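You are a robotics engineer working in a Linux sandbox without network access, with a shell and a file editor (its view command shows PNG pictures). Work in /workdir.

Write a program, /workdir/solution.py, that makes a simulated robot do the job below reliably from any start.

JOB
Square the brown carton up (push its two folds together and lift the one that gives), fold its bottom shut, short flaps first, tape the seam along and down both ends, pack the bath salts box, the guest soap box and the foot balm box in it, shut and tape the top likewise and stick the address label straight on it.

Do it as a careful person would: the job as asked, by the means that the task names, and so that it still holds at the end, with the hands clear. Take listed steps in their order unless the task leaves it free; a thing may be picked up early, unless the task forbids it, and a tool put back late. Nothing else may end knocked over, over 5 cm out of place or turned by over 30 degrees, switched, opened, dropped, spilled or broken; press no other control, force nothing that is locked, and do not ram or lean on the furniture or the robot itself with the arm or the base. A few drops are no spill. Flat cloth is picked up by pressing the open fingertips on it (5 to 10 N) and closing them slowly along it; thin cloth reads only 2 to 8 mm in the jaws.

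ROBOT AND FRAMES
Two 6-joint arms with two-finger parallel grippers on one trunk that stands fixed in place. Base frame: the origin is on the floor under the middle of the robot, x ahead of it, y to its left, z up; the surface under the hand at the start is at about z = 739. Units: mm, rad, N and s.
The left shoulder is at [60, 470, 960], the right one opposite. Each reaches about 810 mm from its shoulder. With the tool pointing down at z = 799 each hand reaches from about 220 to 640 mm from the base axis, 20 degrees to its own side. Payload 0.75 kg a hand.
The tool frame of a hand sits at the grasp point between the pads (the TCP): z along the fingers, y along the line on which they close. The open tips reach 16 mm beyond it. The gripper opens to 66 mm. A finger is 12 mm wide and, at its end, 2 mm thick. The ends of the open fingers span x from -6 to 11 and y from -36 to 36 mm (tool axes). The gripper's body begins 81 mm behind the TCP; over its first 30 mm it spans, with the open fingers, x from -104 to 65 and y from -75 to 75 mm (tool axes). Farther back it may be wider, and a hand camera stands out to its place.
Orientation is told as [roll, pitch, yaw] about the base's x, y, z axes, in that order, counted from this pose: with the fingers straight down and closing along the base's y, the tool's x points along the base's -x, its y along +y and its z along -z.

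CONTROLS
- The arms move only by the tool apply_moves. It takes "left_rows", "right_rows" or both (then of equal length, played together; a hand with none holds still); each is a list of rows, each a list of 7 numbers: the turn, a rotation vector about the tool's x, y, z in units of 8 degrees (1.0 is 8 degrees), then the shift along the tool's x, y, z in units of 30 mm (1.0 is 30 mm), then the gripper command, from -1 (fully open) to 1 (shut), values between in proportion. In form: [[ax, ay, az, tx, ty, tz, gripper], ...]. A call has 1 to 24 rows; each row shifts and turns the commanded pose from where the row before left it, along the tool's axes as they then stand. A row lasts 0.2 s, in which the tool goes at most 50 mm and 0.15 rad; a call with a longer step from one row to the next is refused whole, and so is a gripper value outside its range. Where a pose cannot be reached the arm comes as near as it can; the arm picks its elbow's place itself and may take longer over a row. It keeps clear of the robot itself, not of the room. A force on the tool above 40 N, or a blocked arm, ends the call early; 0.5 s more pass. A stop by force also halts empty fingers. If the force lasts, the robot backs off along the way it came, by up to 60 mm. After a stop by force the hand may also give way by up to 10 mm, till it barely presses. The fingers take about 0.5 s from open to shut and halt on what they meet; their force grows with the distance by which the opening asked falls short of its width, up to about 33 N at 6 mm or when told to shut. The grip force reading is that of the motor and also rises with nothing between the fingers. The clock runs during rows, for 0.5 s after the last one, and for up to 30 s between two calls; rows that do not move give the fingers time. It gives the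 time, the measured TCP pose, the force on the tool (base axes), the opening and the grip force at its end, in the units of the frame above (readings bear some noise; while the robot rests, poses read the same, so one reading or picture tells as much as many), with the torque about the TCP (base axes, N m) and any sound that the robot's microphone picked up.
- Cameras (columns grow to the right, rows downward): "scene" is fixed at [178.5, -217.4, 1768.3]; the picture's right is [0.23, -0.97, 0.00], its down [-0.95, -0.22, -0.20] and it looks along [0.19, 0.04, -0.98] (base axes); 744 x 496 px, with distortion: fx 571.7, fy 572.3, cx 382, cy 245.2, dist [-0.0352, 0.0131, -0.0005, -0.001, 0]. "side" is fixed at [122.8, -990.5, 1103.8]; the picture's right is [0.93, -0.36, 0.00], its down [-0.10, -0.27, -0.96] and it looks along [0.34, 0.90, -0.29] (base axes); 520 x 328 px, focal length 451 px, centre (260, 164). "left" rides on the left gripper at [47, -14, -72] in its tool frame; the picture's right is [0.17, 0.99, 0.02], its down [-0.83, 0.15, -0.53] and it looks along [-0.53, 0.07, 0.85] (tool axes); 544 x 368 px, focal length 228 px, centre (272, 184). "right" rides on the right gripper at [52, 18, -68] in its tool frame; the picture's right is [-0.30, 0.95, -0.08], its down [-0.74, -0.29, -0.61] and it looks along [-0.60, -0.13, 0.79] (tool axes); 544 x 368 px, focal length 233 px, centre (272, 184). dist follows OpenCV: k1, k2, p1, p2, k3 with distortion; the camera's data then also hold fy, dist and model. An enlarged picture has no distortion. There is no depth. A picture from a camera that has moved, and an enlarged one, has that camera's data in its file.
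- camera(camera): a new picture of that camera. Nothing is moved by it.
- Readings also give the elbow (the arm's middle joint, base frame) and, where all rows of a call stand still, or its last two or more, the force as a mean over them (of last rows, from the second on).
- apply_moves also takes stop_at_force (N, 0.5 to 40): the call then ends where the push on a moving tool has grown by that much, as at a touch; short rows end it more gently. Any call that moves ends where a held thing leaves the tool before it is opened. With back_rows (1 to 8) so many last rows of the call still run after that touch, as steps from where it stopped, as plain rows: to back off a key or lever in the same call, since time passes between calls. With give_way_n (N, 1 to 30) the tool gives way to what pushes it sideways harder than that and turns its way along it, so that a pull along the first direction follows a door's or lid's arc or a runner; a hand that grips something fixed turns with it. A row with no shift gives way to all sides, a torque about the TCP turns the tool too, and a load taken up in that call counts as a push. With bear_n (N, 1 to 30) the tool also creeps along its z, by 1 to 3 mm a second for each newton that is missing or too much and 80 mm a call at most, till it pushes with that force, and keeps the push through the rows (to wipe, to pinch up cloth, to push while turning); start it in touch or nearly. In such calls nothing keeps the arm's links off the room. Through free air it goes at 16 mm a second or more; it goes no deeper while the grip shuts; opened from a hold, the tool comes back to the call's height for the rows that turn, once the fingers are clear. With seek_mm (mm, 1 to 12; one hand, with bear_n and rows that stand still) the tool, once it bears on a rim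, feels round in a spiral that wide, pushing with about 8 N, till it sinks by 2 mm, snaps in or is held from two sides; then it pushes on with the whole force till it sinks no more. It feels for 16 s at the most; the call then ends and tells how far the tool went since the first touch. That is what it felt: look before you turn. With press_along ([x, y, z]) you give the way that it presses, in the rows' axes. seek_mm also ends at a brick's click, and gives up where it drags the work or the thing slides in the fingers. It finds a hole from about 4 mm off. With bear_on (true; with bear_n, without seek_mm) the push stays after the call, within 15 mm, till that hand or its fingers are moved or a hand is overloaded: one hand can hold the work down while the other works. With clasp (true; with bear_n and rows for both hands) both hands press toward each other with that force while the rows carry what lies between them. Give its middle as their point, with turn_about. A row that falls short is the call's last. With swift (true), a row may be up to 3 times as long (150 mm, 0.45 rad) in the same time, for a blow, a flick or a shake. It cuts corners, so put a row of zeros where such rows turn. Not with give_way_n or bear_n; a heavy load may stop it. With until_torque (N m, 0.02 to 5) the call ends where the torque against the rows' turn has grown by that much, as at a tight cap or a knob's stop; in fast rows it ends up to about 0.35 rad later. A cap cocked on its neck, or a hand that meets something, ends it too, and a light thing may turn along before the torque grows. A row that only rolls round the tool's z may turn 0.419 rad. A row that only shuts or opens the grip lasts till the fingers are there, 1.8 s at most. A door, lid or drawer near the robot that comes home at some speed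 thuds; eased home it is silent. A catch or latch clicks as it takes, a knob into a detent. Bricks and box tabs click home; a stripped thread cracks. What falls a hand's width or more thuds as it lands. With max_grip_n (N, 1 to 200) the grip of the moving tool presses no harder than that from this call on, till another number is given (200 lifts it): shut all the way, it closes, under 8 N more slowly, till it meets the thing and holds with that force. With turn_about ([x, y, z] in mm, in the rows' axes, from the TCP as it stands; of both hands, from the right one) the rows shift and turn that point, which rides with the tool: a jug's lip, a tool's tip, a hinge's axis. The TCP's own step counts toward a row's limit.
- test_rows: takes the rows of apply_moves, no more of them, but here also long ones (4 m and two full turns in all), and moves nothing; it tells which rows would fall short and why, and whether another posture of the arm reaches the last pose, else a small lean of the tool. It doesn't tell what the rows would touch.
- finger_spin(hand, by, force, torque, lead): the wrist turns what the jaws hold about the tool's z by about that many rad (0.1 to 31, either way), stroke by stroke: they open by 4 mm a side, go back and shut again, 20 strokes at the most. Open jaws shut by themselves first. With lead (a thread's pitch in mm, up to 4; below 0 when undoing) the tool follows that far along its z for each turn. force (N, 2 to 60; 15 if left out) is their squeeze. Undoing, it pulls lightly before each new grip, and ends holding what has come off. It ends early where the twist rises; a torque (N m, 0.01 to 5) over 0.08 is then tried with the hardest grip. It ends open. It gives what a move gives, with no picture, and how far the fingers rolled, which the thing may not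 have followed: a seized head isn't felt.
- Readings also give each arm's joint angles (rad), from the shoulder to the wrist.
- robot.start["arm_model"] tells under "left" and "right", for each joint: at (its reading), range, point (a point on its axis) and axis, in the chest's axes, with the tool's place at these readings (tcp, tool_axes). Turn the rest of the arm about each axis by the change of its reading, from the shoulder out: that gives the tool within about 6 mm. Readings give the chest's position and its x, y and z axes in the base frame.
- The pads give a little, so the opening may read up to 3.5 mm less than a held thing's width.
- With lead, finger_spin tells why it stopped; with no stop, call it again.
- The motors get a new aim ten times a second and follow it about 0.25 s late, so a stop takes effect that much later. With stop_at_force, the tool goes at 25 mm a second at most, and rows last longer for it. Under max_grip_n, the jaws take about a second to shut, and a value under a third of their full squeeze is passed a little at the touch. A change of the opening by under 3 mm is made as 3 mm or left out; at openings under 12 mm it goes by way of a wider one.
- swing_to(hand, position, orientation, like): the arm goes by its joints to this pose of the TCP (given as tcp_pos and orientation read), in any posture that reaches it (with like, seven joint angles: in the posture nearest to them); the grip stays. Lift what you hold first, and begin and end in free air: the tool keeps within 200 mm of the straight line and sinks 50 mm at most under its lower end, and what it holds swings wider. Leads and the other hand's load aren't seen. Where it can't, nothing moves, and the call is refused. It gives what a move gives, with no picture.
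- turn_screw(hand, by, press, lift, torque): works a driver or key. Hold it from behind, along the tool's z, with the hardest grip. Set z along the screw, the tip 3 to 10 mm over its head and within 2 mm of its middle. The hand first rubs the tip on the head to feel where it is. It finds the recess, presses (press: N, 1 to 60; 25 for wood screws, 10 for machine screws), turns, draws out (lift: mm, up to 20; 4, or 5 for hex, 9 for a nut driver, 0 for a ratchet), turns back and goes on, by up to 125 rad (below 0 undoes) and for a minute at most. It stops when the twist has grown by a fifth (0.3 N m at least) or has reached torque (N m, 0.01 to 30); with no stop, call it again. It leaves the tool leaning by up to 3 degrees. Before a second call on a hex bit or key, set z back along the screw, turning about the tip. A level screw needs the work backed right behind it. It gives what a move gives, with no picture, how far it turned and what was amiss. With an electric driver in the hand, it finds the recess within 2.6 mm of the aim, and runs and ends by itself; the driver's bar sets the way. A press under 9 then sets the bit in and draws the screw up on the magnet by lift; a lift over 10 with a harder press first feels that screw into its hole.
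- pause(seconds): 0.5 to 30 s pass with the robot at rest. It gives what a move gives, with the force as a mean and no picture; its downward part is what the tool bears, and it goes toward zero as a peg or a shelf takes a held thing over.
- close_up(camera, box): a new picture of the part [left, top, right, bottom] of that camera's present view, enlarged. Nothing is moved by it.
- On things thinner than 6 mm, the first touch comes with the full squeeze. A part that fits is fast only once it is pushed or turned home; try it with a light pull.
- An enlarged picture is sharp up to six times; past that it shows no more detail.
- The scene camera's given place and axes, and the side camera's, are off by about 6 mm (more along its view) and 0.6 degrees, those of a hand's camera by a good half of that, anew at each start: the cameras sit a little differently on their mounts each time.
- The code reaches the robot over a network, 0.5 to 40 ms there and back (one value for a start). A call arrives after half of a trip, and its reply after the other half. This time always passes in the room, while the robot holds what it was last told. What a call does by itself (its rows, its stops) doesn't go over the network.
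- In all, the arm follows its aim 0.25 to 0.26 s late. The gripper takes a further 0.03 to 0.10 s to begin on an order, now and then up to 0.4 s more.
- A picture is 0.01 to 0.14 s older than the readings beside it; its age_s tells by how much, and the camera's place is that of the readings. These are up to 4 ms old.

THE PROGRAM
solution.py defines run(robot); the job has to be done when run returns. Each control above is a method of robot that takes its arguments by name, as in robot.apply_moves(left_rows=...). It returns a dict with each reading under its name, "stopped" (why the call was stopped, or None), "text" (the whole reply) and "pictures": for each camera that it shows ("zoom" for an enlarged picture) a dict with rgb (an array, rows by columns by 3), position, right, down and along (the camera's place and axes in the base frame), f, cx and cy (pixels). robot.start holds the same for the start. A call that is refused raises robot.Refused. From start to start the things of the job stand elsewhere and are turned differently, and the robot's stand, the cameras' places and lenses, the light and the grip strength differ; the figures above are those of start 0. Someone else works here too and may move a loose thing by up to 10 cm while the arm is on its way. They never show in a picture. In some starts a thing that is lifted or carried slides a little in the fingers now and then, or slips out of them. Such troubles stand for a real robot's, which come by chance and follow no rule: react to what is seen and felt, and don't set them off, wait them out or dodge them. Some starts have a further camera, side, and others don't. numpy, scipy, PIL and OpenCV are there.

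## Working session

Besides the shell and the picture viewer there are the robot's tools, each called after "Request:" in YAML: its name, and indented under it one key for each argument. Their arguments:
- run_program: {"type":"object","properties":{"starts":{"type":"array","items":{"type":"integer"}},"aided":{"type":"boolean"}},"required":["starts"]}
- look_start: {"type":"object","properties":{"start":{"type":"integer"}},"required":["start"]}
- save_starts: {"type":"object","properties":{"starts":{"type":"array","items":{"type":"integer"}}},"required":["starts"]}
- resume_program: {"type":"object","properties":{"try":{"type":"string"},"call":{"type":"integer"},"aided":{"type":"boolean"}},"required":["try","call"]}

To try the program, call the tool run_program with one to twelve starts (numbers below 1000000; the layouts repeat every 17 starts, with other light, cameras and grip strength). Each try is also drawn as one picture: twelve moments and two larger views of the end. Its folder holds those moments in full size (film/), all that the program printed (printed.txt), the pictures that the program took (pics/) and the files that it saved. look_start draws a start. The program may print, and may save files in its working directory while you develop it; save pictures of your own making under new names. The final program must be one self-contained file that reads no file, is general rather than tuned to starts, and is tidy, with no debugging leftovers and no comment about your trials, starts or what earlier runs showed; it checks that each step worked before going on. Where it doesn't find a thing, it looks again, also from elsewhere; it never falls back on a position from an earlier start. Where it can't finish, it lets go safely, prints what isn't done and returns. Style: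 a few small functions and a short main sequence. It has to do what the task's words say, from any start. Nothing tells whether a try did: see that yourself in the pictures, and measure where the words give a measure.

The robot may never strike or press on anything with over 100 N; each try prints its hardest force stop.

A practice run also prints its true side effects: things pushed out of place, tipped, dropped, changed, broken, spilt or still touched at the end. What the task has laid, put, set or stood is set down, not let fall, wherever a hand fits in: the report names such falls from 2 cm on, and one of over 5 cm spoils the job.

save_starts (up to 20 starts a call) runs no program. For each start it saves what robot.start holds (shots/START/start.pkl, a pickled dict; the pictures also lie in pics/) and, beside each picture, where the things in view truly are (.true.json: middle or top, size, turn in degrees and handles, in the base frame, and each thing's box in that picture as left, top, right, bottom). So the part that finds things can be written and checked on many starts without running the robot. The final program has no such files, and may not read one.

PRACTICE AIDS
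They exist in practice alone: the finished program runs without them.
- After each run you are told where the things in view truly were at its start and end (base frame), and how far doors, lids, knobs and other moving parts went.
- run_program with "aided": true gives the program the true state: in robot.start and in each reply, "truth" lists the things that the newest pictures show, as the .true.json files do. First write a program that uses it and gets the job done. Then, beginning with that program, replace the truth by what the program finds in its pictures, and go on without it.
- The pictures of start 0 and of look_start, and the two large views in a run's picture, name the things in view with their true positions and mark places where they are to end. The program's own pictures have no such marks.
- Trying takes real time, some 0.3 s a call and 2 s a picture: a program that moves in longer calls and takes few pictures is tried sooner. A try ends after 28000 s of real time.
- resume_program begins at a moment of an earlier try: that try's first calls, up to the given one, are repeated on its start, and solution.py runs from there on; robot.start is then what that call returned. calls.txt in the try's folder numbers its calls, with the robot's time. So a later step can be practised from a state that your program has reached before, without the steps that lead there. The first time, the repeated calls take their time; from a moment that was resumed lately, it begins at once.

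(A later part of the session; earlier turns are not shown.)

View /workdir/w/sc0.png

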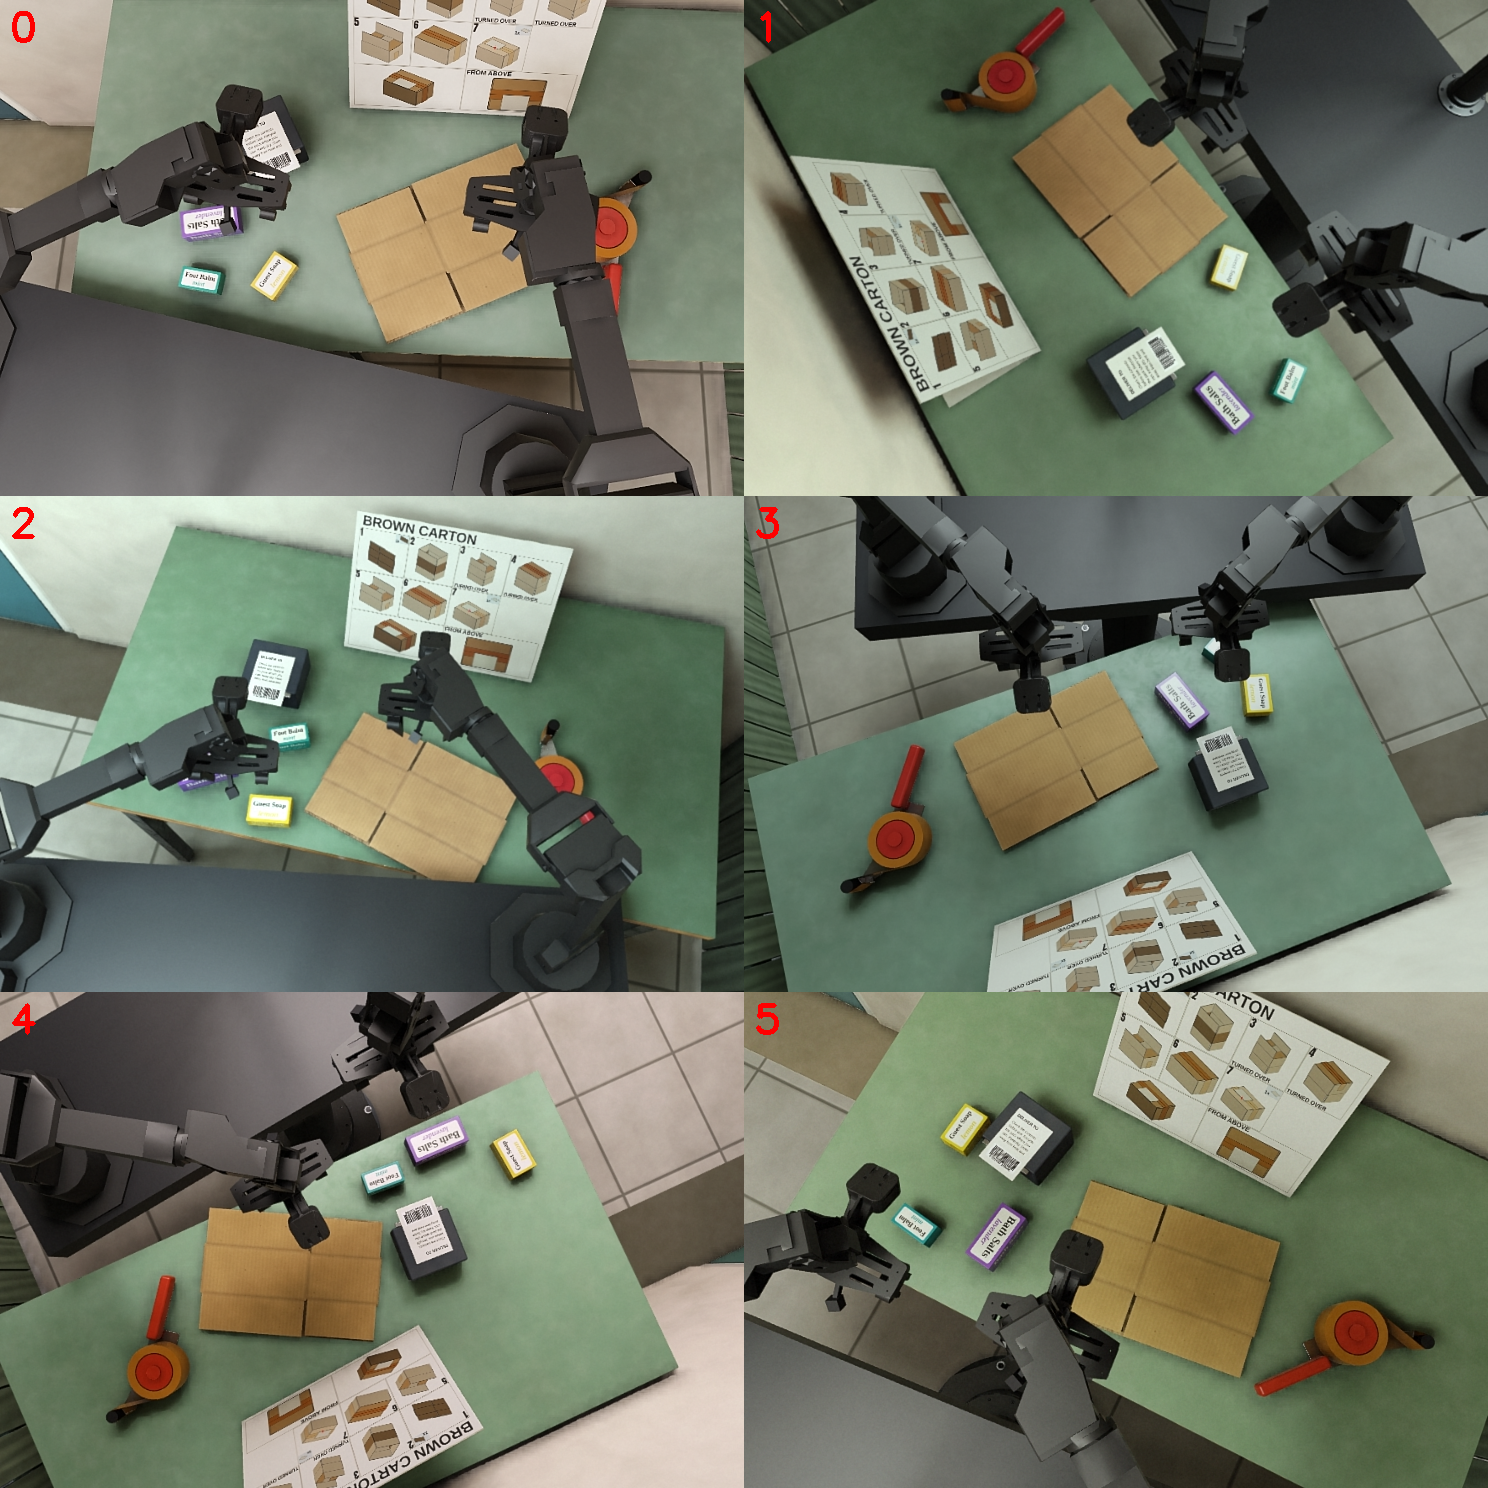

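View /workdir/w/sc1.png

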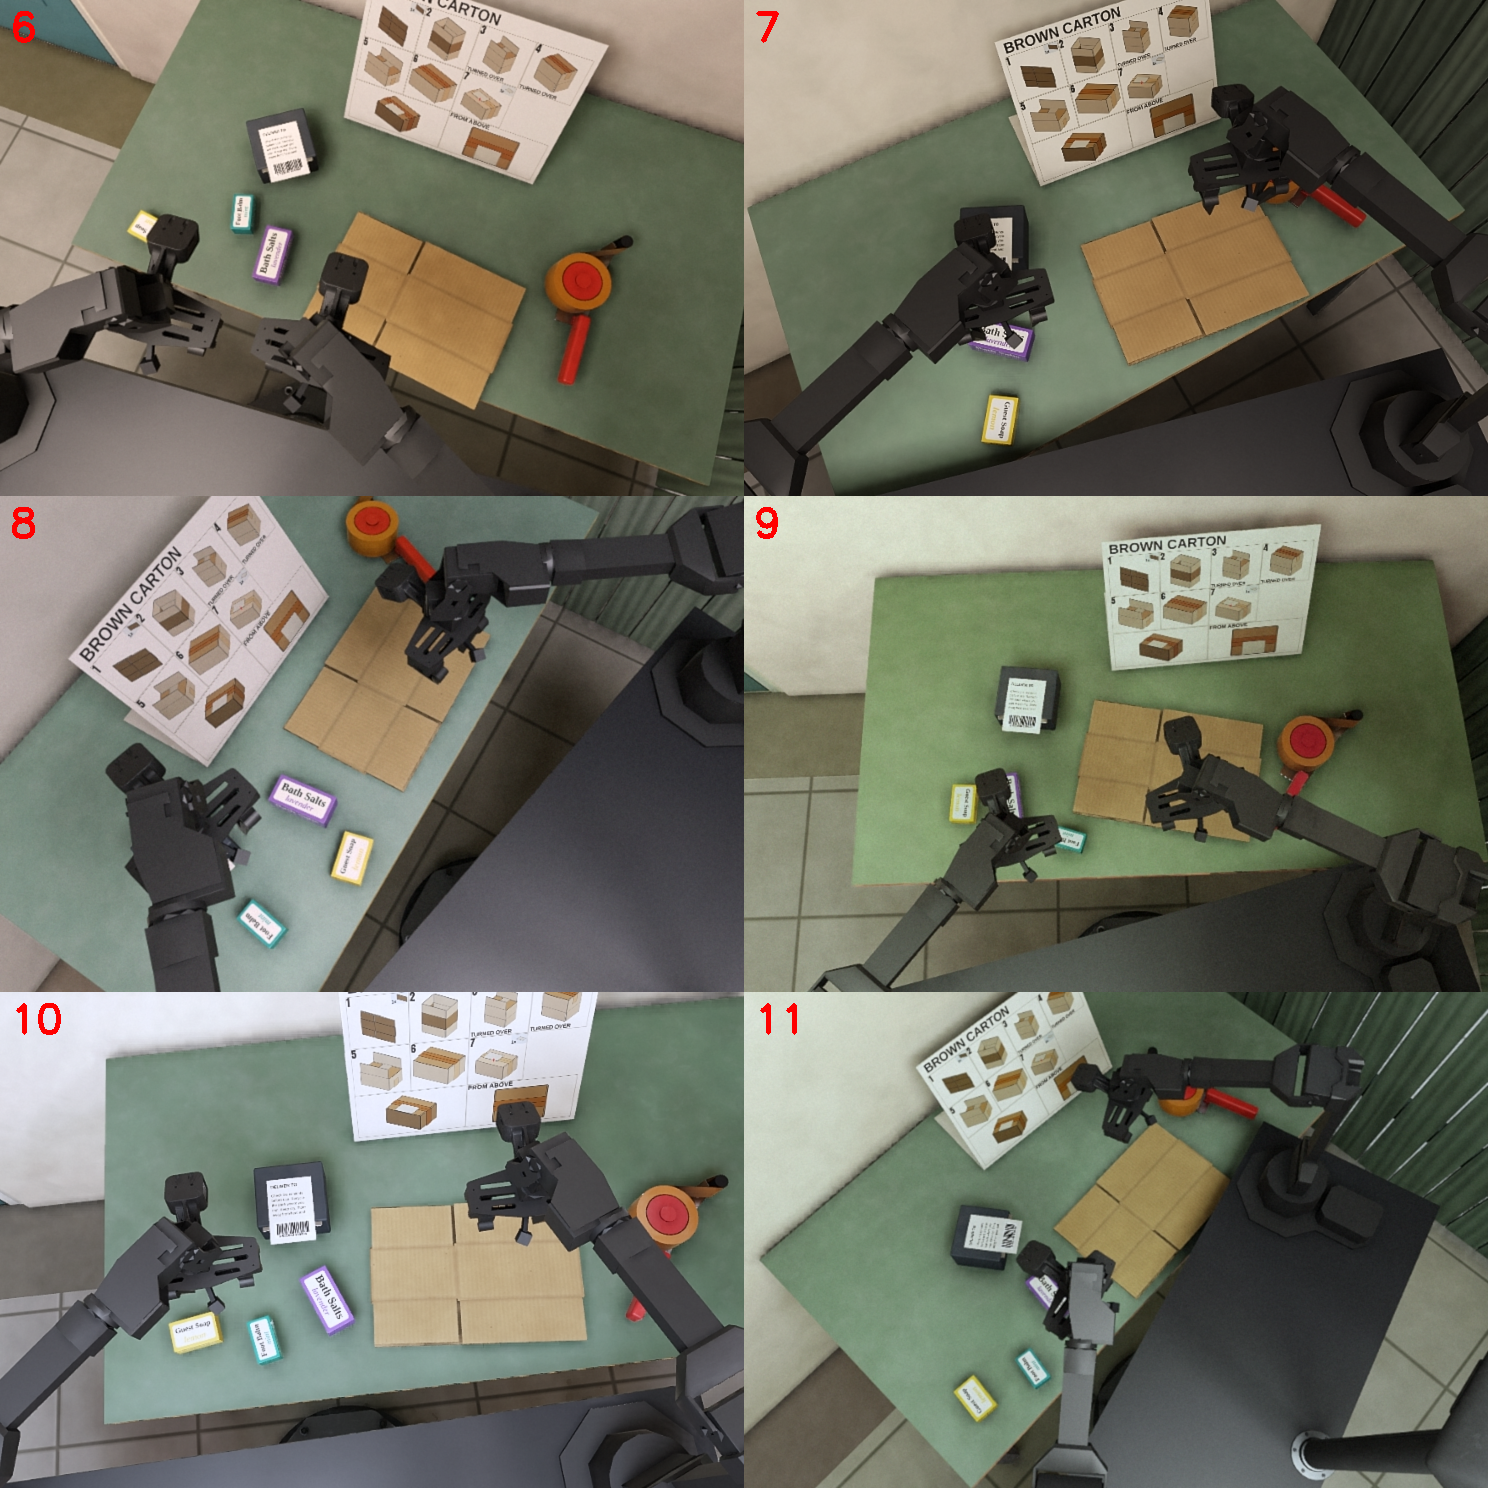

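View /workdir/w/sc2.png

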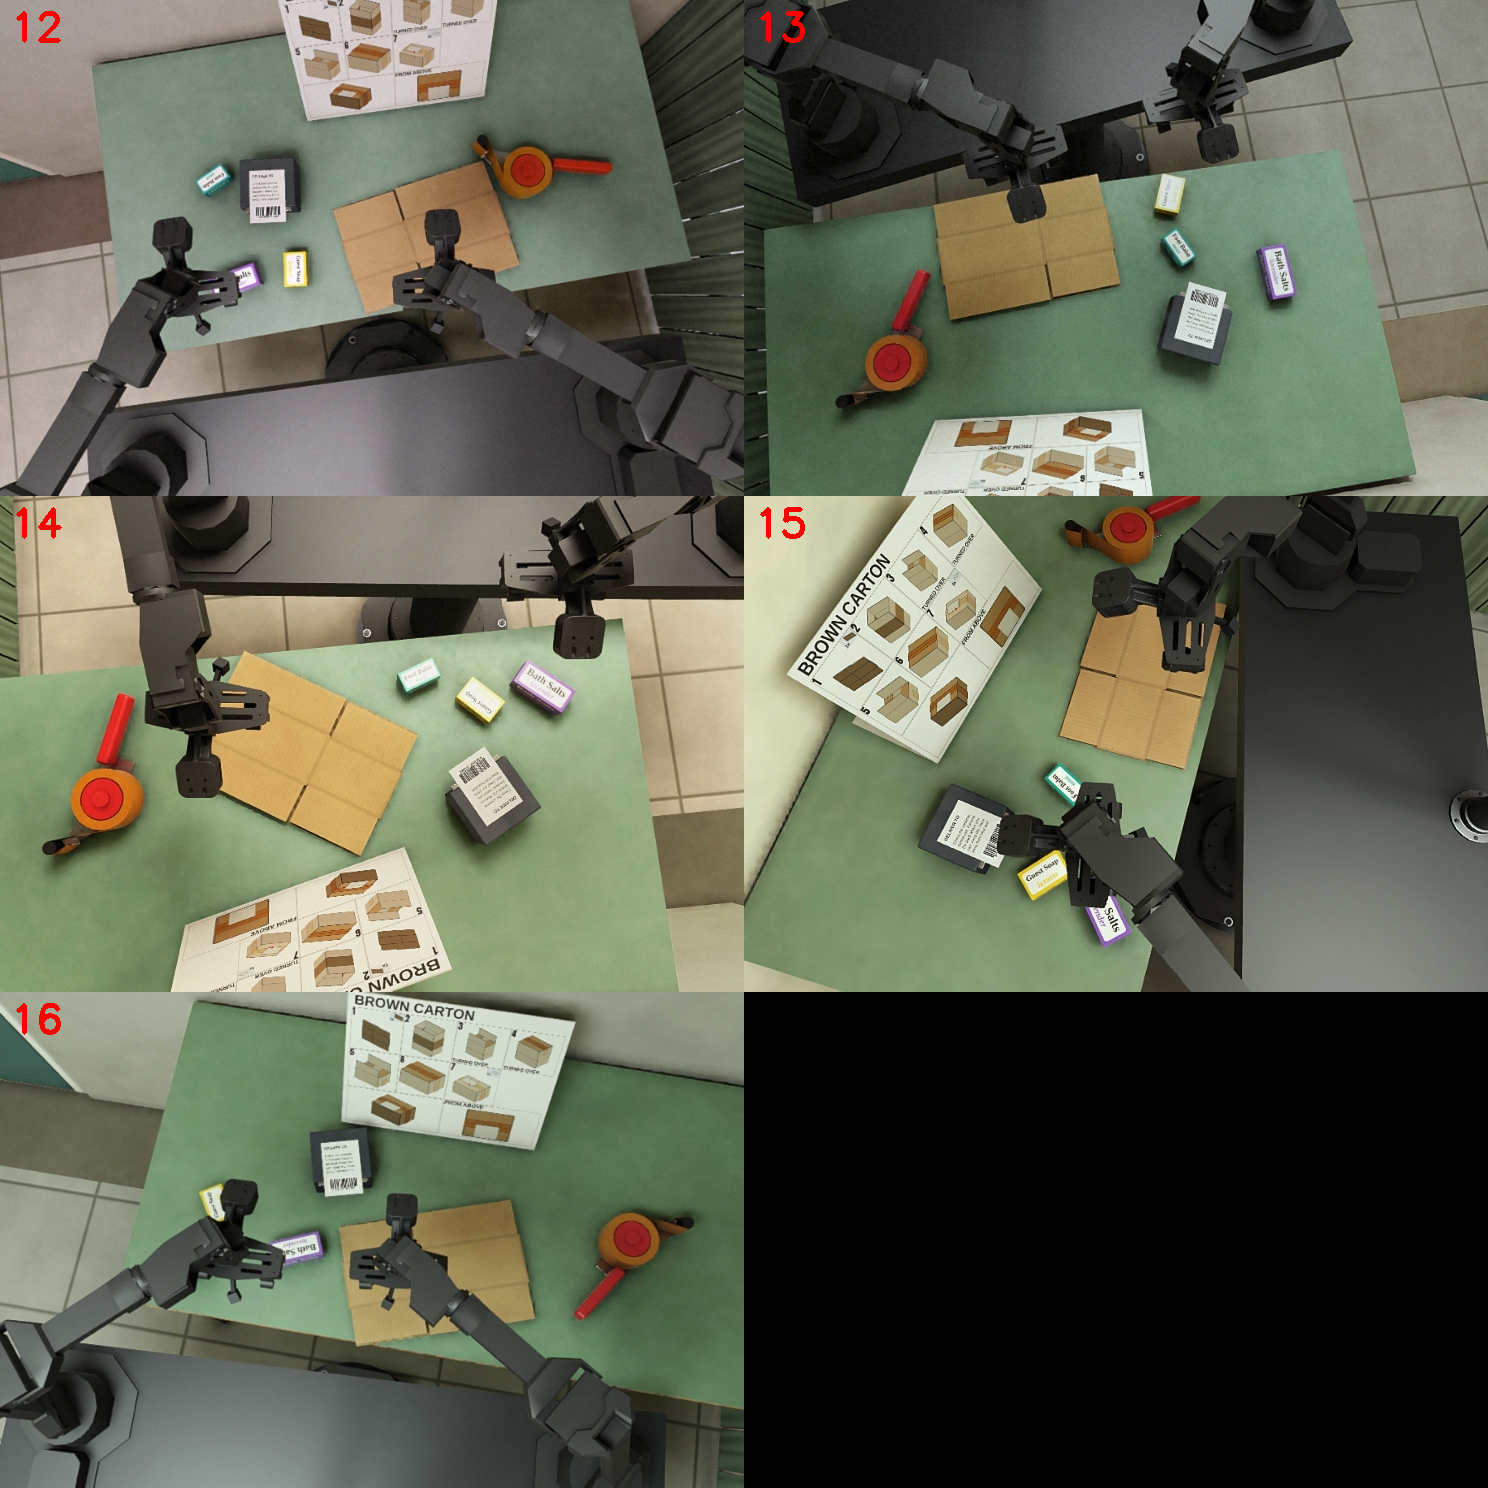

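```bash
cd /workdir; cat > solution.py <<'EOF'
import numpy as np, cv2, time
def run(robot):
    print([m for m in dir(robot) if not m.startswith('_')])
    r=robot.close_up(camera='scene',box=[340,0,580,190])
    print(r['text']); print({k:v for k,v in r['pictures']['zoom'].items() if k!='rgb'}, r['pictures']['zoom']['rgb'].shape)
    r=robot.close_up(camera='scene',box=[345,10,465,100])
    r=robot.close_up(camera='scene',box=[455,20,575,110])
    r=robot.close_up(camera='scene',box=[345,70,465,160])
    r=robot.close_up(camera='scene',box=[440,90,560,180])
    r=robot.apply_moves(right_rows=[[0,0,0,0,0,0,-1]])
    print(r['text']); print(r.keys(), r['pictures'].keys())
    r=robot.test_rows(right_rows=[[0,0,0,-10,0,0,-1],[0,0,0,-10,0,0,-1]])
    print(r)
    r=robot.camera(camera='side')
    print(r['text']); print(r.keys(), r['pictures'].keys())
EOF
```

```text
(no output)
```

Request:
run_program:
  starts: [2]
  aided: true

```text
start 2: the program ran to its end; ended at 1 s after 8 calls; force stops 0; side effects: none; picture: runs/002_start2/film.png
truly, at the start (base frame, mm): brown carton middle [388.0, -163.0, 735.0], turned -116.0 degrees; bath salts box middle [393.0, 194.0, 754.0], turned -69.0 degrees; brown carton inside top [348.0, -144.0, 812.0], turned -116.0 degrees; guest soap box middle [313.0, 55.0, 749.0], turned -91.0 degrees; foot balm box middle [472.0, 31.0, 752.0], turned -77.0 degrees; address label middle [580.0, 77.0, 808.0], turned -99.0 degrees; brown carton back wall middle [324.0, -298.0, 744.0], turned to 178.0 degrees (shut 90.0, open 0.0); brown carton left wall middle [403.0, -131.0, 741.0], turned to 2.0 degrees (shut 90.0, open 0.0); brown carton back top flap middle [404.0, -336.0, 744.0], turned to 0.0 degrees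 (shut 90.0, open 0.0); brown carton front top flap middle [468.0, -201.0, 735.0], turned to 0.0 degrees (shut 90.0, open 0.0); brown carton left top flap middle [480.0, -168.0, 741.0], turned to 0.0 degrees (shut 90.0, open 0.0); brown carton back bottom flap middle [243.0, -260.0, 744.0], turned to 0.0 degrees (shut 90.0, open 0.0); brown carton front bottom flap middle [308.0, -124.0, 735.0], turned to 0.0 degrees (shut 90.0, open 0.0); brown carton left bottom flap middle [327.0, -94.0, 741.0], turned to 0.0 degrees (shut 90.0, open 0.0); brown carton right bottom flap middle [232.0, -293.0, 737.0], turned to -0.0 degrees (shut 90.0, open 0.0); red tape gun middle [371.0, -536.0, 762.0], turned 29.0 degrees
truly, at the end (base frame, mm): brown carton middle [388.0, -163.0, 735.0], turned -116.0 degrees; bath salts box middle [393.0, 194.0, 754.0], turned -69.0 degrees; brown carton inside top [348.0, -144.0, 812.0], turned -116.0 degrees; guest soap box middle [313.0, 55.0, 749.0], turned -91.0 degrees; foot balm box middle [472.0, 31.0, 752.0], turned -77.0 degrees; address label middle [580.0, 77.0, 808.0], turned -99.0 degrees; brown carton back wall middle [324.0, -298.0, 744.0], turned to 178.0 degrees (shut 90.0, open 0.0); brown carton left wall middle [403.0, -131.0, 741.0], turned to 2.0 degrees (shut 90.0, open 0.0); brown carton back top flap middle [404.0, -336.0, 744.0], turned to 0.0 degrees (shut 90.0, open 0.0); brown carton front top flap middle [468.0, -201.0, 735.0], turned to 0.0 degrees (shut 90.0, open 0.0); brown carton left top flap middle [480.0, -168.0, 741.0], turned to 0.0 degrees (shut 90.0, open 0.0); brown carton back bottom flap middle [243.0, -260.0, 744.0], turned to 0.0 degrees (shut 90.0, open 0.0); brown carton front bottom flap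 middle [308.0, -124.0, 735.0], turned to 0.0 degrees (shut 90.0, open 0.0); brown carton left bottom flap middle [327.0, -94.0, 741.0], turned to 0.0 degrees (shut 90.0, open 0.0); brown carton right bottom flap middle [232.0, -293.0, 737.0], turned to -0.0 degrees (shut 90.0, open 0.0); red tape gun middle [371.0, -536.0, 762.0], turned 29.0 degrees
truly, parts that move: brown carton back wall turns from 90 (shut) to 0 (open) degrees: 178 at the start, 178 to 178 on the way, 178 at the end; brown carton left wall turns from 90 (shut) to 0 (open) degrees: 2 at the start, 2 to 2 on the way, 2 at the end; brown carton back top flap turns from 90 (shut) to 0 (open) degrees: 0 at the start, 0 to 0 on the way, 0 at the end; brown carton front top flap turns from 90 (shut) to 0 (open) degrees: 0 at the start, 0 to 0 on the way, 0 at the end; brown carton left top flap turns from 90 (shut) to 0 (open) degrees: 0 at the start, 0 to 0 on the way, 0 at the end; brown carton back bottom flap turns from 90 (shut) to 0 (open) degrees: 0 at the start, 0 to 0 on the way, 0 at the end; brown carton front bottom flap turns from 90 (shut) to 0 (open) degrees: 0 at the start, 0 to 0 on the way, 0 at the end; brown carton left bottom flap turns from 90 (shut) to 0 (open) degrees: 0 at the start, 0 to 0 on the way, 0 at the end
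752.0], 'size': [79.0, 42.0, 38.0], 'yaw': -77.0, 'tilt': 0, 'foot_top_z': [733.0, 771.0]}, {'name': 'address label', 'centre': [580.0, 77.0, 808.0], 'size': [76.0, 114.0, 0.0], 'yaw': -99.0, 'tilt': 0, 'foot_top_z': [808.0, 809.0]}, {'name': 'brown carton back wall', 'centre': [324.0, -298.0, 744.0], 'moves': 'turns', 'axis': [-0.9, 0.43, 0.0], 'pivot': [276.0, -397.0, 742.0], 'now': 178.0, 'shut_open': [90.0, 0.0]}, {'name': 'brown carton left wall', 'centre': [403.0, -131.0, 741.0], 'moves': 'turns', 'axis': [-0.9, 0.43, 0.0], 'pivot': [371.0, -199.0, 742.0], 'now': 2.0, 'shut_open': [90.0, 0.0]}, {'name': 'brown carton back top flap', 'centre': [404.0, -336.0, 744.0], 'handles': [[431.0, -349.0, 744.0]], 'moves': 'turns', 'axis': [0.43, 0.9, 0.0], 'pivot': [369.0, -320.0, 744.0], 'now': 0.0, 'shut_open': [90.0, 0.0]}, {'name': 'brown carton front top flap', 'centre': [468.0, -201.0, 735.0], 'handles': [[495.0, -214.0, 735.0]], 'moves': 'turns', 'axis': [-0.43, -0.9, 0.0], 'pivot': [434.0, -185.0, 735.0], 'now': 0.0, 'shut_open': [90.0, 0.0]}, {'name': 'brown carton left top flap', 'centre': [480.0, -168.0, 741.0], 'handles': [[507.0, -181.0, 741.0]], 'moves': 'turns', 'axis': [0.43, 0.9, -0.03], 'pivot': [446.0, -151.0, 741.0], 'now': 0.0, 'shut_open': [90.0, 0.0]}, {'name': 'brown carton back bottom flap', 'centre': [243.0, -260.0, 744.0], 'handles': [[201.0, -279.0, 744.0]], 'moves': 'turns', 'axis': [-0.43, -0.9, 0.0], 'pivot': [278.0, -276.0, 744.0], 'now': 0.0, 'shut_open': [90.0, 0.0]}, {'name': 'brown carton front bottom flap', 'centre': [308.0, -124.0, 735.0], 'handles': [[297.0, -79.0, 735.0]], 'moves': 'turns', 'axis': [0.43, 0.9, 0.0], 'pivot': [343.0, -141.0, 735.0], 'now': 0.0, 'shut_open': [90.0, 0.0]}, {'name': 'brown carton left bottom flap', 'centre':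 [327.0, -94.0, 741.0], 'handles': [[290.0, -103.0, 742.0]], 'moves': 'turns', 'axis': [-0.43, -0.9, 0.03], 'pivot': [361.0, -111.0, 741.0], 'now': 0.0, 'shut_open': [90.0, 0.0]}, {'name': 'brown carton right bottom flap', 'centre': [232.0, -293.0, 737.0], 'handles': [[215.0, -259.0, 737.0]], 'moves': 'turns', 'axis': [0.43, 0.9, -0.03], 'pivot': [266.0, -310.0, 737.0], 'now': -0.0, 'shut_open': [90.0, 0.0]}, {'name': 'red tape gun', 'centre': [371.0, -536.0, 762.0], 'size': [307.0, 125.0, 58.0], 'yaw': 29.0, 'tilt': 0, 'foot_top_z': [733.0, 791.0], 'handles': [[298.0, -597.0, 762.0]]}], 'pictures': {}}
taken
dict_keys(['stopped', 'text', 'taken', 'truth', 'pictures']) dict_keys(['side'])
```

```bash
cd /workdir; ls -R runs/002_start2 | head -50; cut -c1-700 runs/002_start2/printed.txt | head -50; cat runs/002_start2/calls.txt | cut -c1-200
```

```text
runs/002_start2:
calls.txt
film
film.png
pics
printed.txt
solution.py

runs/002_start2/film:
00_0s.png
01_0s.png
02_0s.png
03_0s.png
04_0s.png
05_0s.png
06_1s.png
07_1s.png
08_1s.png
09_1s.png
10_1s.png
11_1s.png

runs/002_start2/pics:
000_left.json
000_left.png
000_right.json
000_right.png
000_scene.json
000_scene.png
000_side.json
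000_side.png
001_zoom.json
001_zoom.png
002_zoom.json
002_zoom.png
003_zoom.json
003_zoom.png
004_zoom.json
004_zoom.png
005_zoom.json
005_zoom.png
008_side.json
008_side.png
['Refused', 'start']
2.65 times; it has an f, cx and cy of its own
{'position': array([ -54.8, -155.7, 2041.6]), 'right': array([ 0.0677, -0.9977,  0.    ]), 'down': array([-0.9265, -0.0628, -0.3709]), 'along': array([ 0.3701,  0.0251, -0.9287]), 'f': 1772.6, 'cx': 133.5, 'cy': 687.6, 'age_s': 0.108} (500, 744, 3)
t: 1.0
left_tcp_pos: [279.7, 67.7, 1046.5]
left_orientation: [0.014, 0.01, -0.005]
left_force: [-0.6, 1.5, -1.8]
left_mean force: [-0.87, 1.8, -1.27]
left_moment: [-0.15, -0.09, 0.0]
left_grip_width: 66.1
left_finger_force: 0.1
left_joint angles: [1.07, 0.367, 0.0, 1.112, 0.002, 1.681, 1.065]
left_elbow: [138.0, 327.1, 1219.0]
right_tcp_pos: [380.4, -225.4, 1033.7]
right_orientation: [-0.009, 0.011, 0.005]
right_force: [-0.8, -1.1, -0.8]
right_mean force: [-0.82, -0.81, -0.04]
right_moment: [0.03, 0.0, 0.0]
right_grip_width: 66.1
right_finger_force: 0.1
right_joint angles: [0.651, 0.159, 0.0, 1.457, 0.0, 1.539, 0.646]
right_elbow: [144.0, -405.9, 1247.0]
right joints allow a turn about the tool's z of: [2.269, -3.665]
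chest position: [-0.0, 0.0, 960.1]
chest axes: [[1.0, 0.0, 0.0], [0.0, 1.0, 0.0], [0.0, 0.0, 1.0]]
dict_keys(['stopped', 'text', 't', 'left_tcp_pos', 'left_orientation', 'left_force', 'left_mean force', 'left_moment', 'left_grip_width', 'left_finger_force', 'left_joint angles', 'left_elbow', 'right_tcp_pos', 'right_orientation', 'right_force', 'right_mean force', 'right_moment', 'right_grip_width', 'right_finger_force', 'right_joint angles', 'right_elbow', "right joints allow a turn about the tool's z of", 'chest position', 'chest axes', 'truth', 'pictures']) dict_keys([])
{'stopped': None, 'text': 'right hand would fall short: row 1, 2 (row 1: the arm is stretched; short by 143.0 mm and 0.0 rad; no clear posture reaches the last pose from here)', 'right hand would fall short': 'row 1, 2 (row 1: the arm is stretched; short by 143.0 mm and 0.0 rad; no clear posture reaches the last pose from here)', 'truth': [{'name': 'brown carton', 'centre': [388.0, -163.0, 735.0], 'size': [220.0, 101.0, 4.0], 'yaw': -116.0, 'tilt': 0, 'foot_top_z': [733.0, 737.0]}, {'name': 'bath salts box', 'centre': [393.0, 194.0, 754.0], 'size': [116.0, 55.0, 42.0], 'yaw': -69.0, 'tilt': 0, 'foot_top_z': [733.0, 775.0]}, {'name': 'brown carton inside', 'top': [348.0, -144.0, 812.0], 'size
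taken
dict_keys(['stopped', 'text', 'taken', 'truth', 'pictures']) dict_keys(['side'])
1 0.1 s close_up
2 0.1 s close_up
3 0.1 s close_up
4 0.2 s close_up
5 0.2 s close_up
6 1.0 s apply_moves
7 1.0 s test_rows
8 1.0 s camera
```

```bash
cd /workdir; python3 -c "
import cv2,numpy as np
a=[cv2.imread(f'runs/002_start2/pics/00{i}_zoom.png') for i in (2,3,4,5)]
cv2.imwrite('w/a.png',np.vstack([np.hstack(a[:2]),np.hstack(a[2:])]))"
```

```text
(no output)
```

View /workdir/w/a.png

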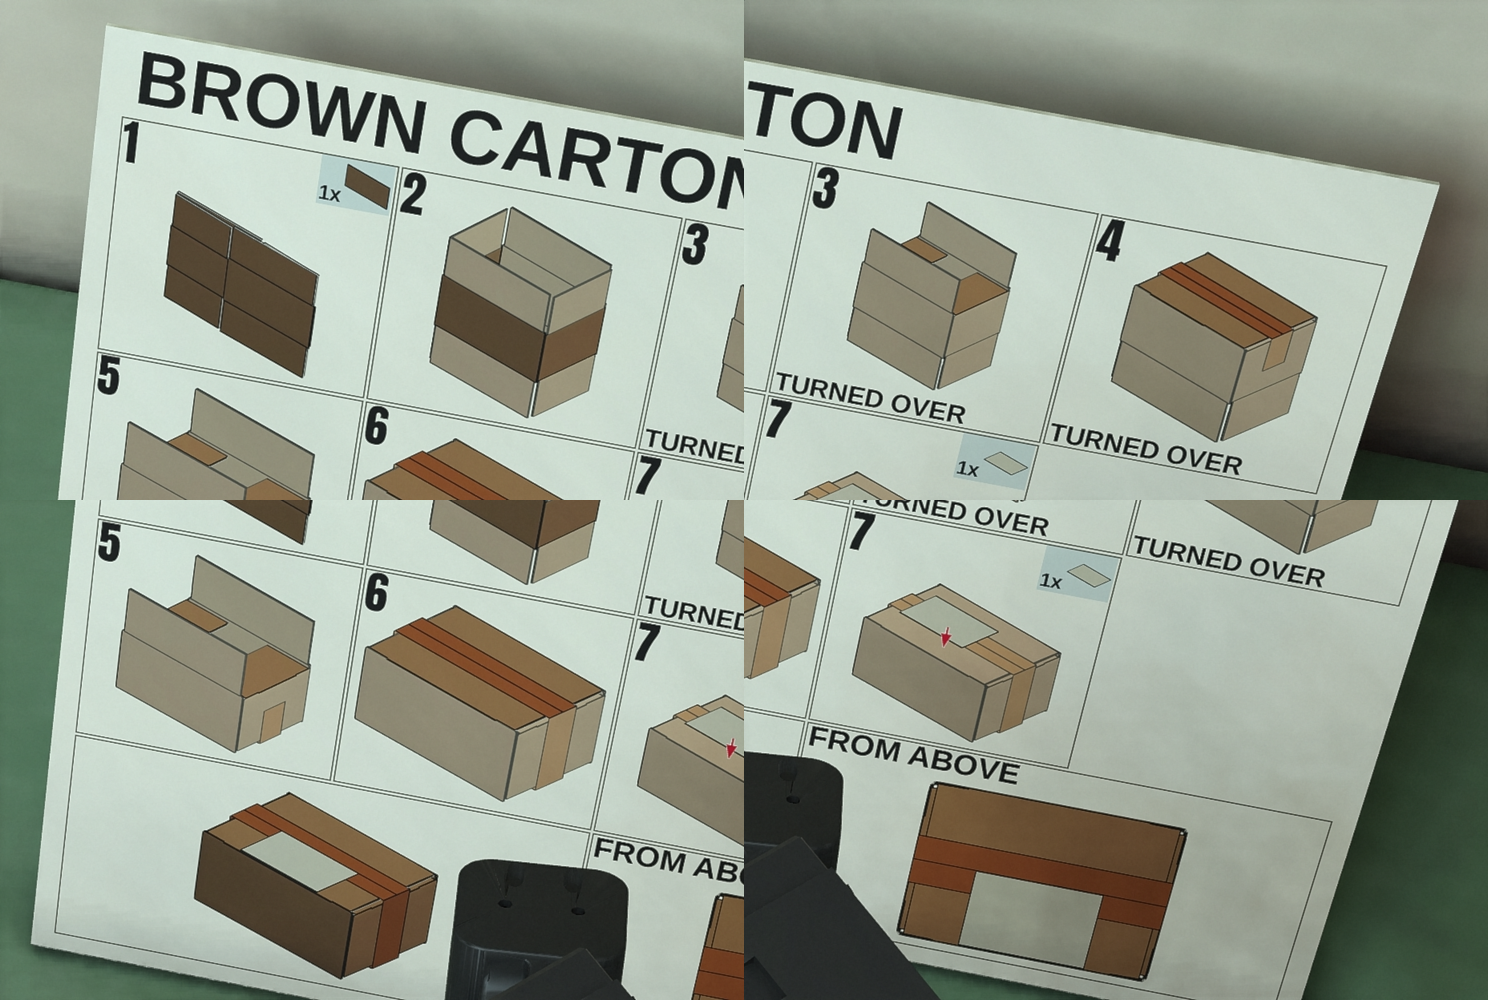

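View /workdir/runs/002_start2/film.png

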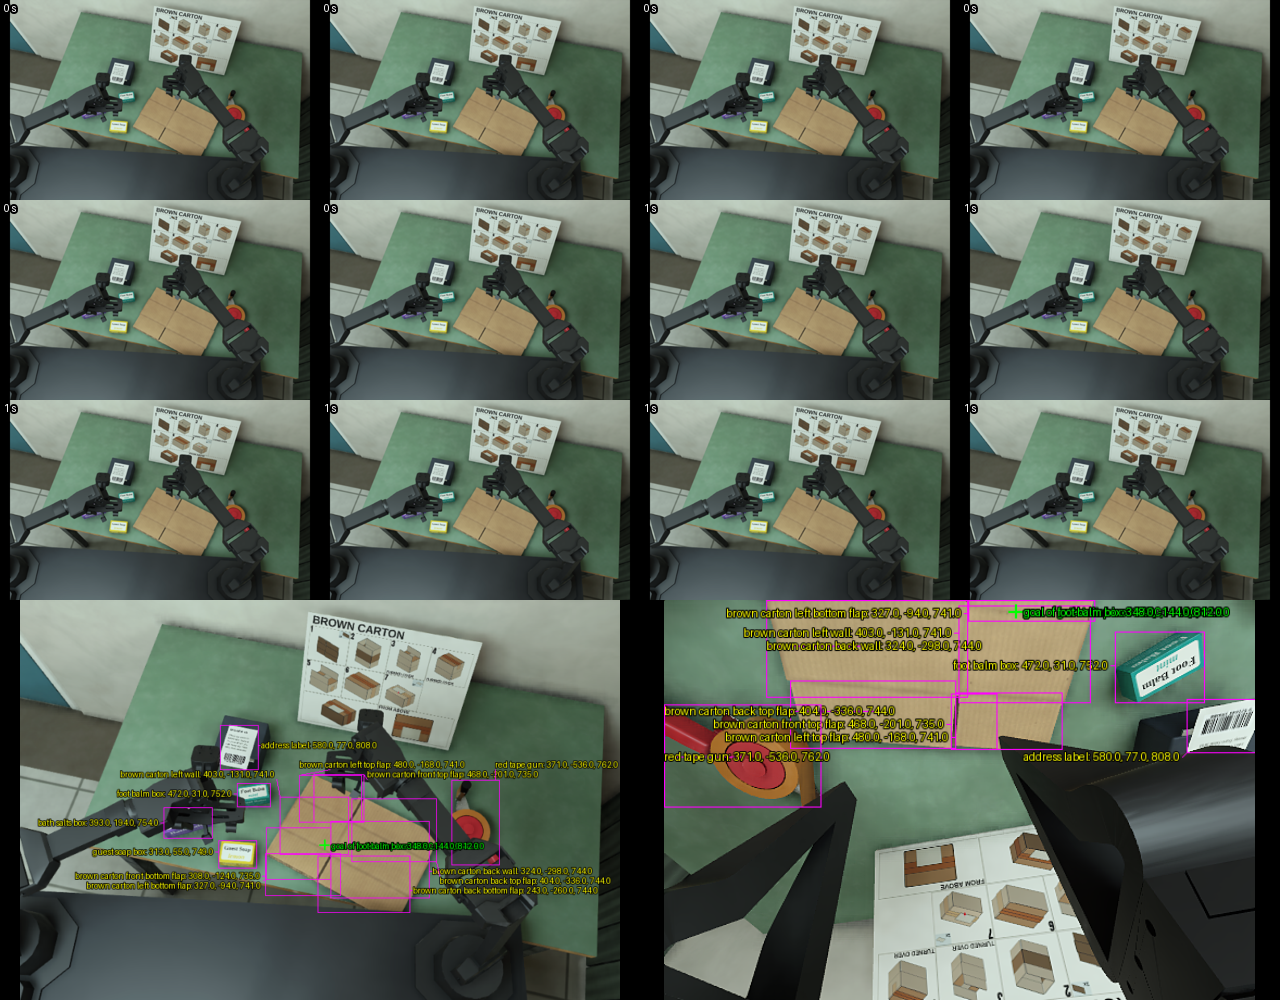

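```bash
cd /workdir; cat > lib0.py <<'EOF'
import numpy as np, cv2, json, os
from scipy.spatial.transform import Rotation as Rot
R0=np.diag([-1.,1.,-1.])
def rot(v): return Rot.from_rotvec(np.asarray(v,float)).as_matrix()
def logr(R): return Rot.from_matrix(R).as_rotvec()
def rpy2R(o): return Rot.from_euler('xyz',o).as_matrix()@R0
def R2rpy(R): return Rot.from_matrix(R@R0).as_euler('xyz')
def unit(v): v=np.asarray(v,float); return v/np.linalg.norm(v)
def frame(z,y):
    z=unit(z); y=np.asarray(y,float); y=unit(y-z*(y@z)); return np.column_stack([np.cross(y,z),y,z])
def pose(r,h): return np.array(r[h+'_tcp_pos']),rpy2R(r[h+'_orientation'])
def project(pic,P):
    d=np.atleast_2d(P)-pic['position']
    x=d@pic['right']/(d@pic['along']); y=d@pic['down']/(d@pic['along'])
    if 'dist' in pic:
        k1,k2,p1,p2,k3=pic['dist']; r2=x*x+y*y; g=1+k1*r2+k2*r2*r2+k3*r2**3
        x,y=x*g+2*p1*x*y+p2*(r2+2*x*x), y*g+p1*(r2+2*y*y)+2*p2*x*y
    return np.column_stack([pic['cx']+pic['f']*x,pic['cy']+pic.get('fy',pic['f'])*y])
def zoom(robot,pic,cam,P,half):
    u,v=project(pic,P)[0]; H,W=pic['rgb'].shape[:2]
    s=half*pic['f']/((np.array(P)-pic['position'])@pic['along']); a=s*H/W
    u=np.clip(u,s,W-s); v=np.clip(v,a,H-a)
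    return robot.close_up(camera=cam,box=[int(u-s),int(v-a),int(u+s),int(v+a)])['pictures']['zoom']
def rows_between(p0,Ra,p1,Rb,g,n=None,step=40,astep=0.12):
    w=logr(Ra.T@Rb); n=n or int(max(1,np.ceil(np.linalg.norm(p1-p0)/step),np.ceil(np.linalg.norm(w)/astep)))
    rows=[]; R=Ra
    for i in range(n):
        rows.append([*(w/n/np.radians(8)),*(R.T@(p1-p0)/n/30),g]); R=R@rot(w/n)
    return [[float(x) for x in r] for r in rows]
EOF
cat > solution.py <<'EOF'
import sys,os
print(os.getcwd(), os.path.exists('/workdir/lib0.py'), os.getuid())
sys.path.insert(0,'/workdir')
from lib0 import *
def run(robot):
    r=robot.start
    cmd={h:pose(r,h) for h in ('left','right')}
    def go(h,p,R,g=-1):
        nonlocal r
        p=np.array(p,float)
        rows=rows_between(*cmd[h],p,R,g)
        for i in range(0,len(rows),24):
            r=robot.apply_moves(**{h+'_rows':rows[i:i+24]})
        cmd[h]=(p,R); q,Q=pose(r,h)
        print(h,'err',(q-p).round(1),np.degrees(logr(Q@R.T)).round(2),r[h+'_force'],r['stopped'],r['t'],r[h+'_joint angles'])
    go('right',[300,-250,1000],R0)
    for k in range(3): go('right',[300,-250,1000],R0)
    go('right',[300,-250,900],R0)
    go('right',[300,-250,1000],R0)
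    go('right',[400,-250,1000],R0)
    go('right',[300,-250,1000],R0)
    go('right',[300,-250,1000],R0)
    T={t['name']:t for t in robot.start['truth']}
    g=np.array(T['red tape gun']['centre']); print(T['red tape gun'])
    a=np.radians(T['red tape gun']['yaw']); ax=np.array([np.cos(a),np.sin(a),0])
    sc=robot.start['pictures']['scene']; sd=robot.start['pictures']['side']
    zoom(robot,sc,'scene',g,240)
    zoom(robot,sc,'scene',g+ax*110,110)
    zoom(robot,sd,'side',g,200)
    zoom(robot,sd,'side',g+ax*110,90)
    go('right',g+ax*110+[0,0,110],R0)
    pic=robot.camera(camera='right')['pictures']['right']
    zoom(robot,pic,'right',g+ax*110,90)
    go('right',g+ax*0+[0,0,130],R0)
    pic=robot.camera(camera='right')['pictures']['right']
    zoom(robot,pic,'right',g+ax*110,90)
    zoom(robot,pic,'right',g-ax*30,110)
EOF
```

```text
(no output)
```

Request:
run_program:
  starts: [3]
  aided: true

```text
start 3: the program crashed; ended at 9 s after 9 calls; force stops 0; side effects: none; picture: runs/003_start3/film.png
truly, at the start (base frame, mm): brown carton middle [444.0, -147.0, 742.0], turned -68.0 degrees; bath salts box middle [385.0, 63.0, 761.0], turned -149.0 degrees; brown carton inside top [402.0, -164.0, 819.0], turned -68.0 degrees; guest soap box middle [384.0, 227.0, 756.0], turned -3.0 degrees; foot balm box middle [259.0, 169.0, 759.0], turned -47.0 degrees; address label middle [525.0, 125.0, 815.0], turned -76.0 degrees; brown carton left bottom flap middle [352.0, -146.0, 749.0], turned to 0.0 degrees (shut 90.0, open 0.0); brown carton front bottom flap middle [361.0, -180.0, 742.0], turned to 0.0 degrees (shut 90.0, open 0.0); brown carton left wall middle [431.0, -115.0, 749.0], turned to 2.0 degrees (shut 90.0, open 0.0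); brown carton back bottom flap middle [417.0, -319.0, 751.0], turned to 0.0 degrees (shut 90.0, open 0.0); label feeder middle [550.0, 131.0, 778.0], turned -76.0 degrees; brown carton back wall middle [499.0, -286.0, 751.0], turned to 178.0 degrees (shut 90.0, open 0.0); brown carton right bottom flap middle [433.0, -351.0, 745.0], turned to -0.0 degrees (shut 90.0, open 0.0); brown carton left top flap middle [509.0, -83.0, 749.0], turned to 0.0 degrees (shut 90.0, open 0.0); brown carton front top flap middle [526.0, -114.0, 742.0], turned to 0.0 degrees (shut 90.0, open 0.0); brown carton right wall middle [512.0, -319.0, 745.0], turned to 2.0 degrees (shut 90.0, open 0.0)
truly, at the end (base frame, mm): brown carton middle [444.0, -147.0, 742.0], turned -68.0 degrees; bath salts box middle [385.0, 63.0, 761.0], turned -149.0 degrees; brown carton inside top [402.0, -164.0, 819.0], turned -68.0 degrees; guest soap box middle [384.0, 227.0, 756.0], turned -3.0 degrees; foot balm box middle [259.0, 169.0, 759.0], turned -47.0 degrees; address label middle [525.0, 125.0, 815.0], turned -76.0 degrees; brown carton front bottom flap middle [361.0, -180.0, 742.0], turned to 0.0 degrees (shut 90.0, open 0.0); brown carton left bottom flap middle [352.0, -146.0, 749.0], turned to 0.0 degrees (shut 90.0, open 0.0); brown carton back bottom flap middle [417.0, -319.0, 751.0], turned to 0.0 degrees (shut 90.0, open 0.0); label feeder middle [550.0, 131.0, 778.0], turned -76.0 degrees; brown carton right bottom flap middle [433.0, -351.0, 745.0], turned to -0.0 degrees (shut 90.0, open 0.0); brown carton left wall middle [431.0, -115.0, 749.0], turned to 2.0 degrees (shut 90.0, open 0.0); brown carton back wall middle [499.0, -286.0, 751.0], turned to 178.0 degrees (shut 90.0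, open 0.0); brown carton left top flap middle [509.0, -83.0, 749.0], turned to 0.0 degrees (shut 90.0, open 0.0); brown carton right wall middle [512.0, -319.0, 745.0], turned to 2.0 degrees (shut 90.0, open 0.0); brown carton front top flap middle [526.0, -114.0, 742.0], turned to 0.0 degrees (shut 90.0, open 0.0)
truly, parts that move: brown carton left bottom flap turns from 90 (shut) to 0 (open) degrees: 0 at the start, 0 to 0 on the way, 0 at the end; brown carton front bottom flap turns from 90 (shut) to 0 (open) degrees: 0 at the start, 0 to 0 on the way, 0 at the end; brown carton left wall turns from 90 (shut) to 0 (open) degrees: 2 at the start, 2 to 2 on the way, 2 at the end; brown carton back bottom flap turns from 90 (shut) to 0 (open) degrees: 0 at the start, 0 to 0 on the way, 0 at the end; brown carton back wall turns from 90 (shut) to 0 (open) degrees: 178 at the start, 178 to 178 on the way, 178 at the end; brown carton right bottom flap turns from 90 (shut) to 0 (open) degrees: -0 at the start, -0 to -0 on the way, -0 at the end; brown carton left top flap turns from 90 (shut) to 0 (open) degrees: 0 at the start, 0 to 0 on the way, 0 at the end; brown carton front top flap turns from 90 (shut) to 0 (open) degrees: 0 at the start, 0 to 0 on the way, 0 at the end
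/workdir/runs/003_start3 True 1000
right err [ 2.2  1.4 -1.2] [-0.4   0.4   0.12] [4.6, 3.9, 0.7] None 1.2 [0.742, -0.073, 0.0, 1.862, 0.0, 1.363, 0.738]
right err [ 1.7  0.7 -1.6] [-0.46  0.4   0.12] [5.5, 3.5, 0.9] None 1.9 [0.742, -0.075, 0.0, 1.866, 0.0, 1.363, 0.738]
right err [ 1.7  0.7 -1.6] [-0.46  0.4   0.12] [4.8, 3.8, 1.1] None 2.6 [0.742, -0.075, 0.0, 1.866, 0.0, 1.363, 0.738]
right err [ 1.7  0.7 -1.6] [-0.46  0.4   0.12] [5.9, 4.3, 1.3] None 3.4 [0.742, -0.075, 0.0, 1.866, 0.0, 1.363, 0.738]
right err [1.6 1.2 5.6] [ 0.4  -0.57  0.12] [-0.4, 0.0, 2.3] None 4.5 [0.742, 0.026, 0.0, 2.08, 0.0, 1.025, 0.738]
right err [-0.3 -1.1 -6.7] [-0.63  0.52  0.12] [0.3, 0.2, -2.7] None 5.6 [0.742, -0.079, 0.0, 1.887, -0.002, 1.347, 0.74]
right err [-2.  -1.6 -1.1] [ 0.   -0.23  0.  ] [-4.9, -3.4, -1.5] None 6.8 [0.574, 0.159, 0.0, 1.574, -0.002, 1.408, 0.574]
right err [ 2.6  1.4 -1.5] [-0.29  0.23  0.23] [5.0, 4.3, 1.6] None 7.9 [0.74, -0.075, 0.0, 1.866, 0.0, 1.358, 0.737]
right err [ 2.1  0.9 -1.9] [-0.29  0.29  0.12] [5.2, 4.8, 0.4] None 8.6 [0.74, -0.077, 0.0, 1.869, 0.0, 1.358, 0.737]
Traceback (most recent call last):
  File "solution.py", line 24, in run
    g=np.array(T['red tape gun']['centre']); print(T['red tape gun'])
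               ~^^^^^^^^^^^^^^^^
KeyError: 'red tape gun'
```

```bash
cd /workdir; cat > solution.py <<'EOF'
import sys,os
sys.path.insert(0,'/workdir')
from lib0 import *
def run(robot):
    r=robot.start
    cmd={h:pose(r,h) for h in ('left','right')}
    def go(h,p,R,g=-1):
        nonlocal r
        p=np.array(p,float)
        rows=rows_between(*cmd[h],p,R,g)
        for i in range(0,len(rows),24):
            r=robot.apply_moves(**{h+'_rows':rows[i:i+24]})
        cmd[h]=(p,R); q,Q=pose(r,h)
        print(h,'err',(q-p).round(1),np.degrees(logr(Q@R.T)).round(2),r[h+'_force'],r['stopped'],r['t'],r[h+'_joint angles'])
    go('right',[250,-200,1050],R0)
    g=np.array([371,-536,762.])
    a=np.radians(29); ax=np.array([np.cos(a),np.sin(a),0]); lat=np.array([-ax[1],ax[0],0])
    sc=robot.start['pictures']['scene']; sd=robot.start['pictures']['side']
    zoom(robot,sc,'scene',g,240)
    zoom(robot,sd,'side',g,200)
    zoom(robot,sd,'side',g+ax*110,90)
    Rz=rot([0,0,a])
    go('right',g+ax*100+[0,0,110],Rz@rot([0,0.5,0])@R0)
    pic=robot.camera(camera='right')['pictures']['right']
    zoom(robot,pic,'right',g+ax*110,110)
    go('right',g+ax*0+[0,0,130],Rz@rot([0,0.5,0])@R0)
    pic=robot.camera(camera='right')['pictures']['right']
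    zoom(robot,pic,'right',g-ax*30,130)
    go('right',g+ax*110+lat*110+[0,0,90],rot([0,0,a-1.57])@R0)
    pic=robot.camera(camera='right')['pictures']['right']
    zoom(robot,pic,'right',g+ax*110,110)
    zoom(robot,sd,'side',pose(r,'right')[0]+[0,0,70],220)
EOF
```

```text
(no output)
```

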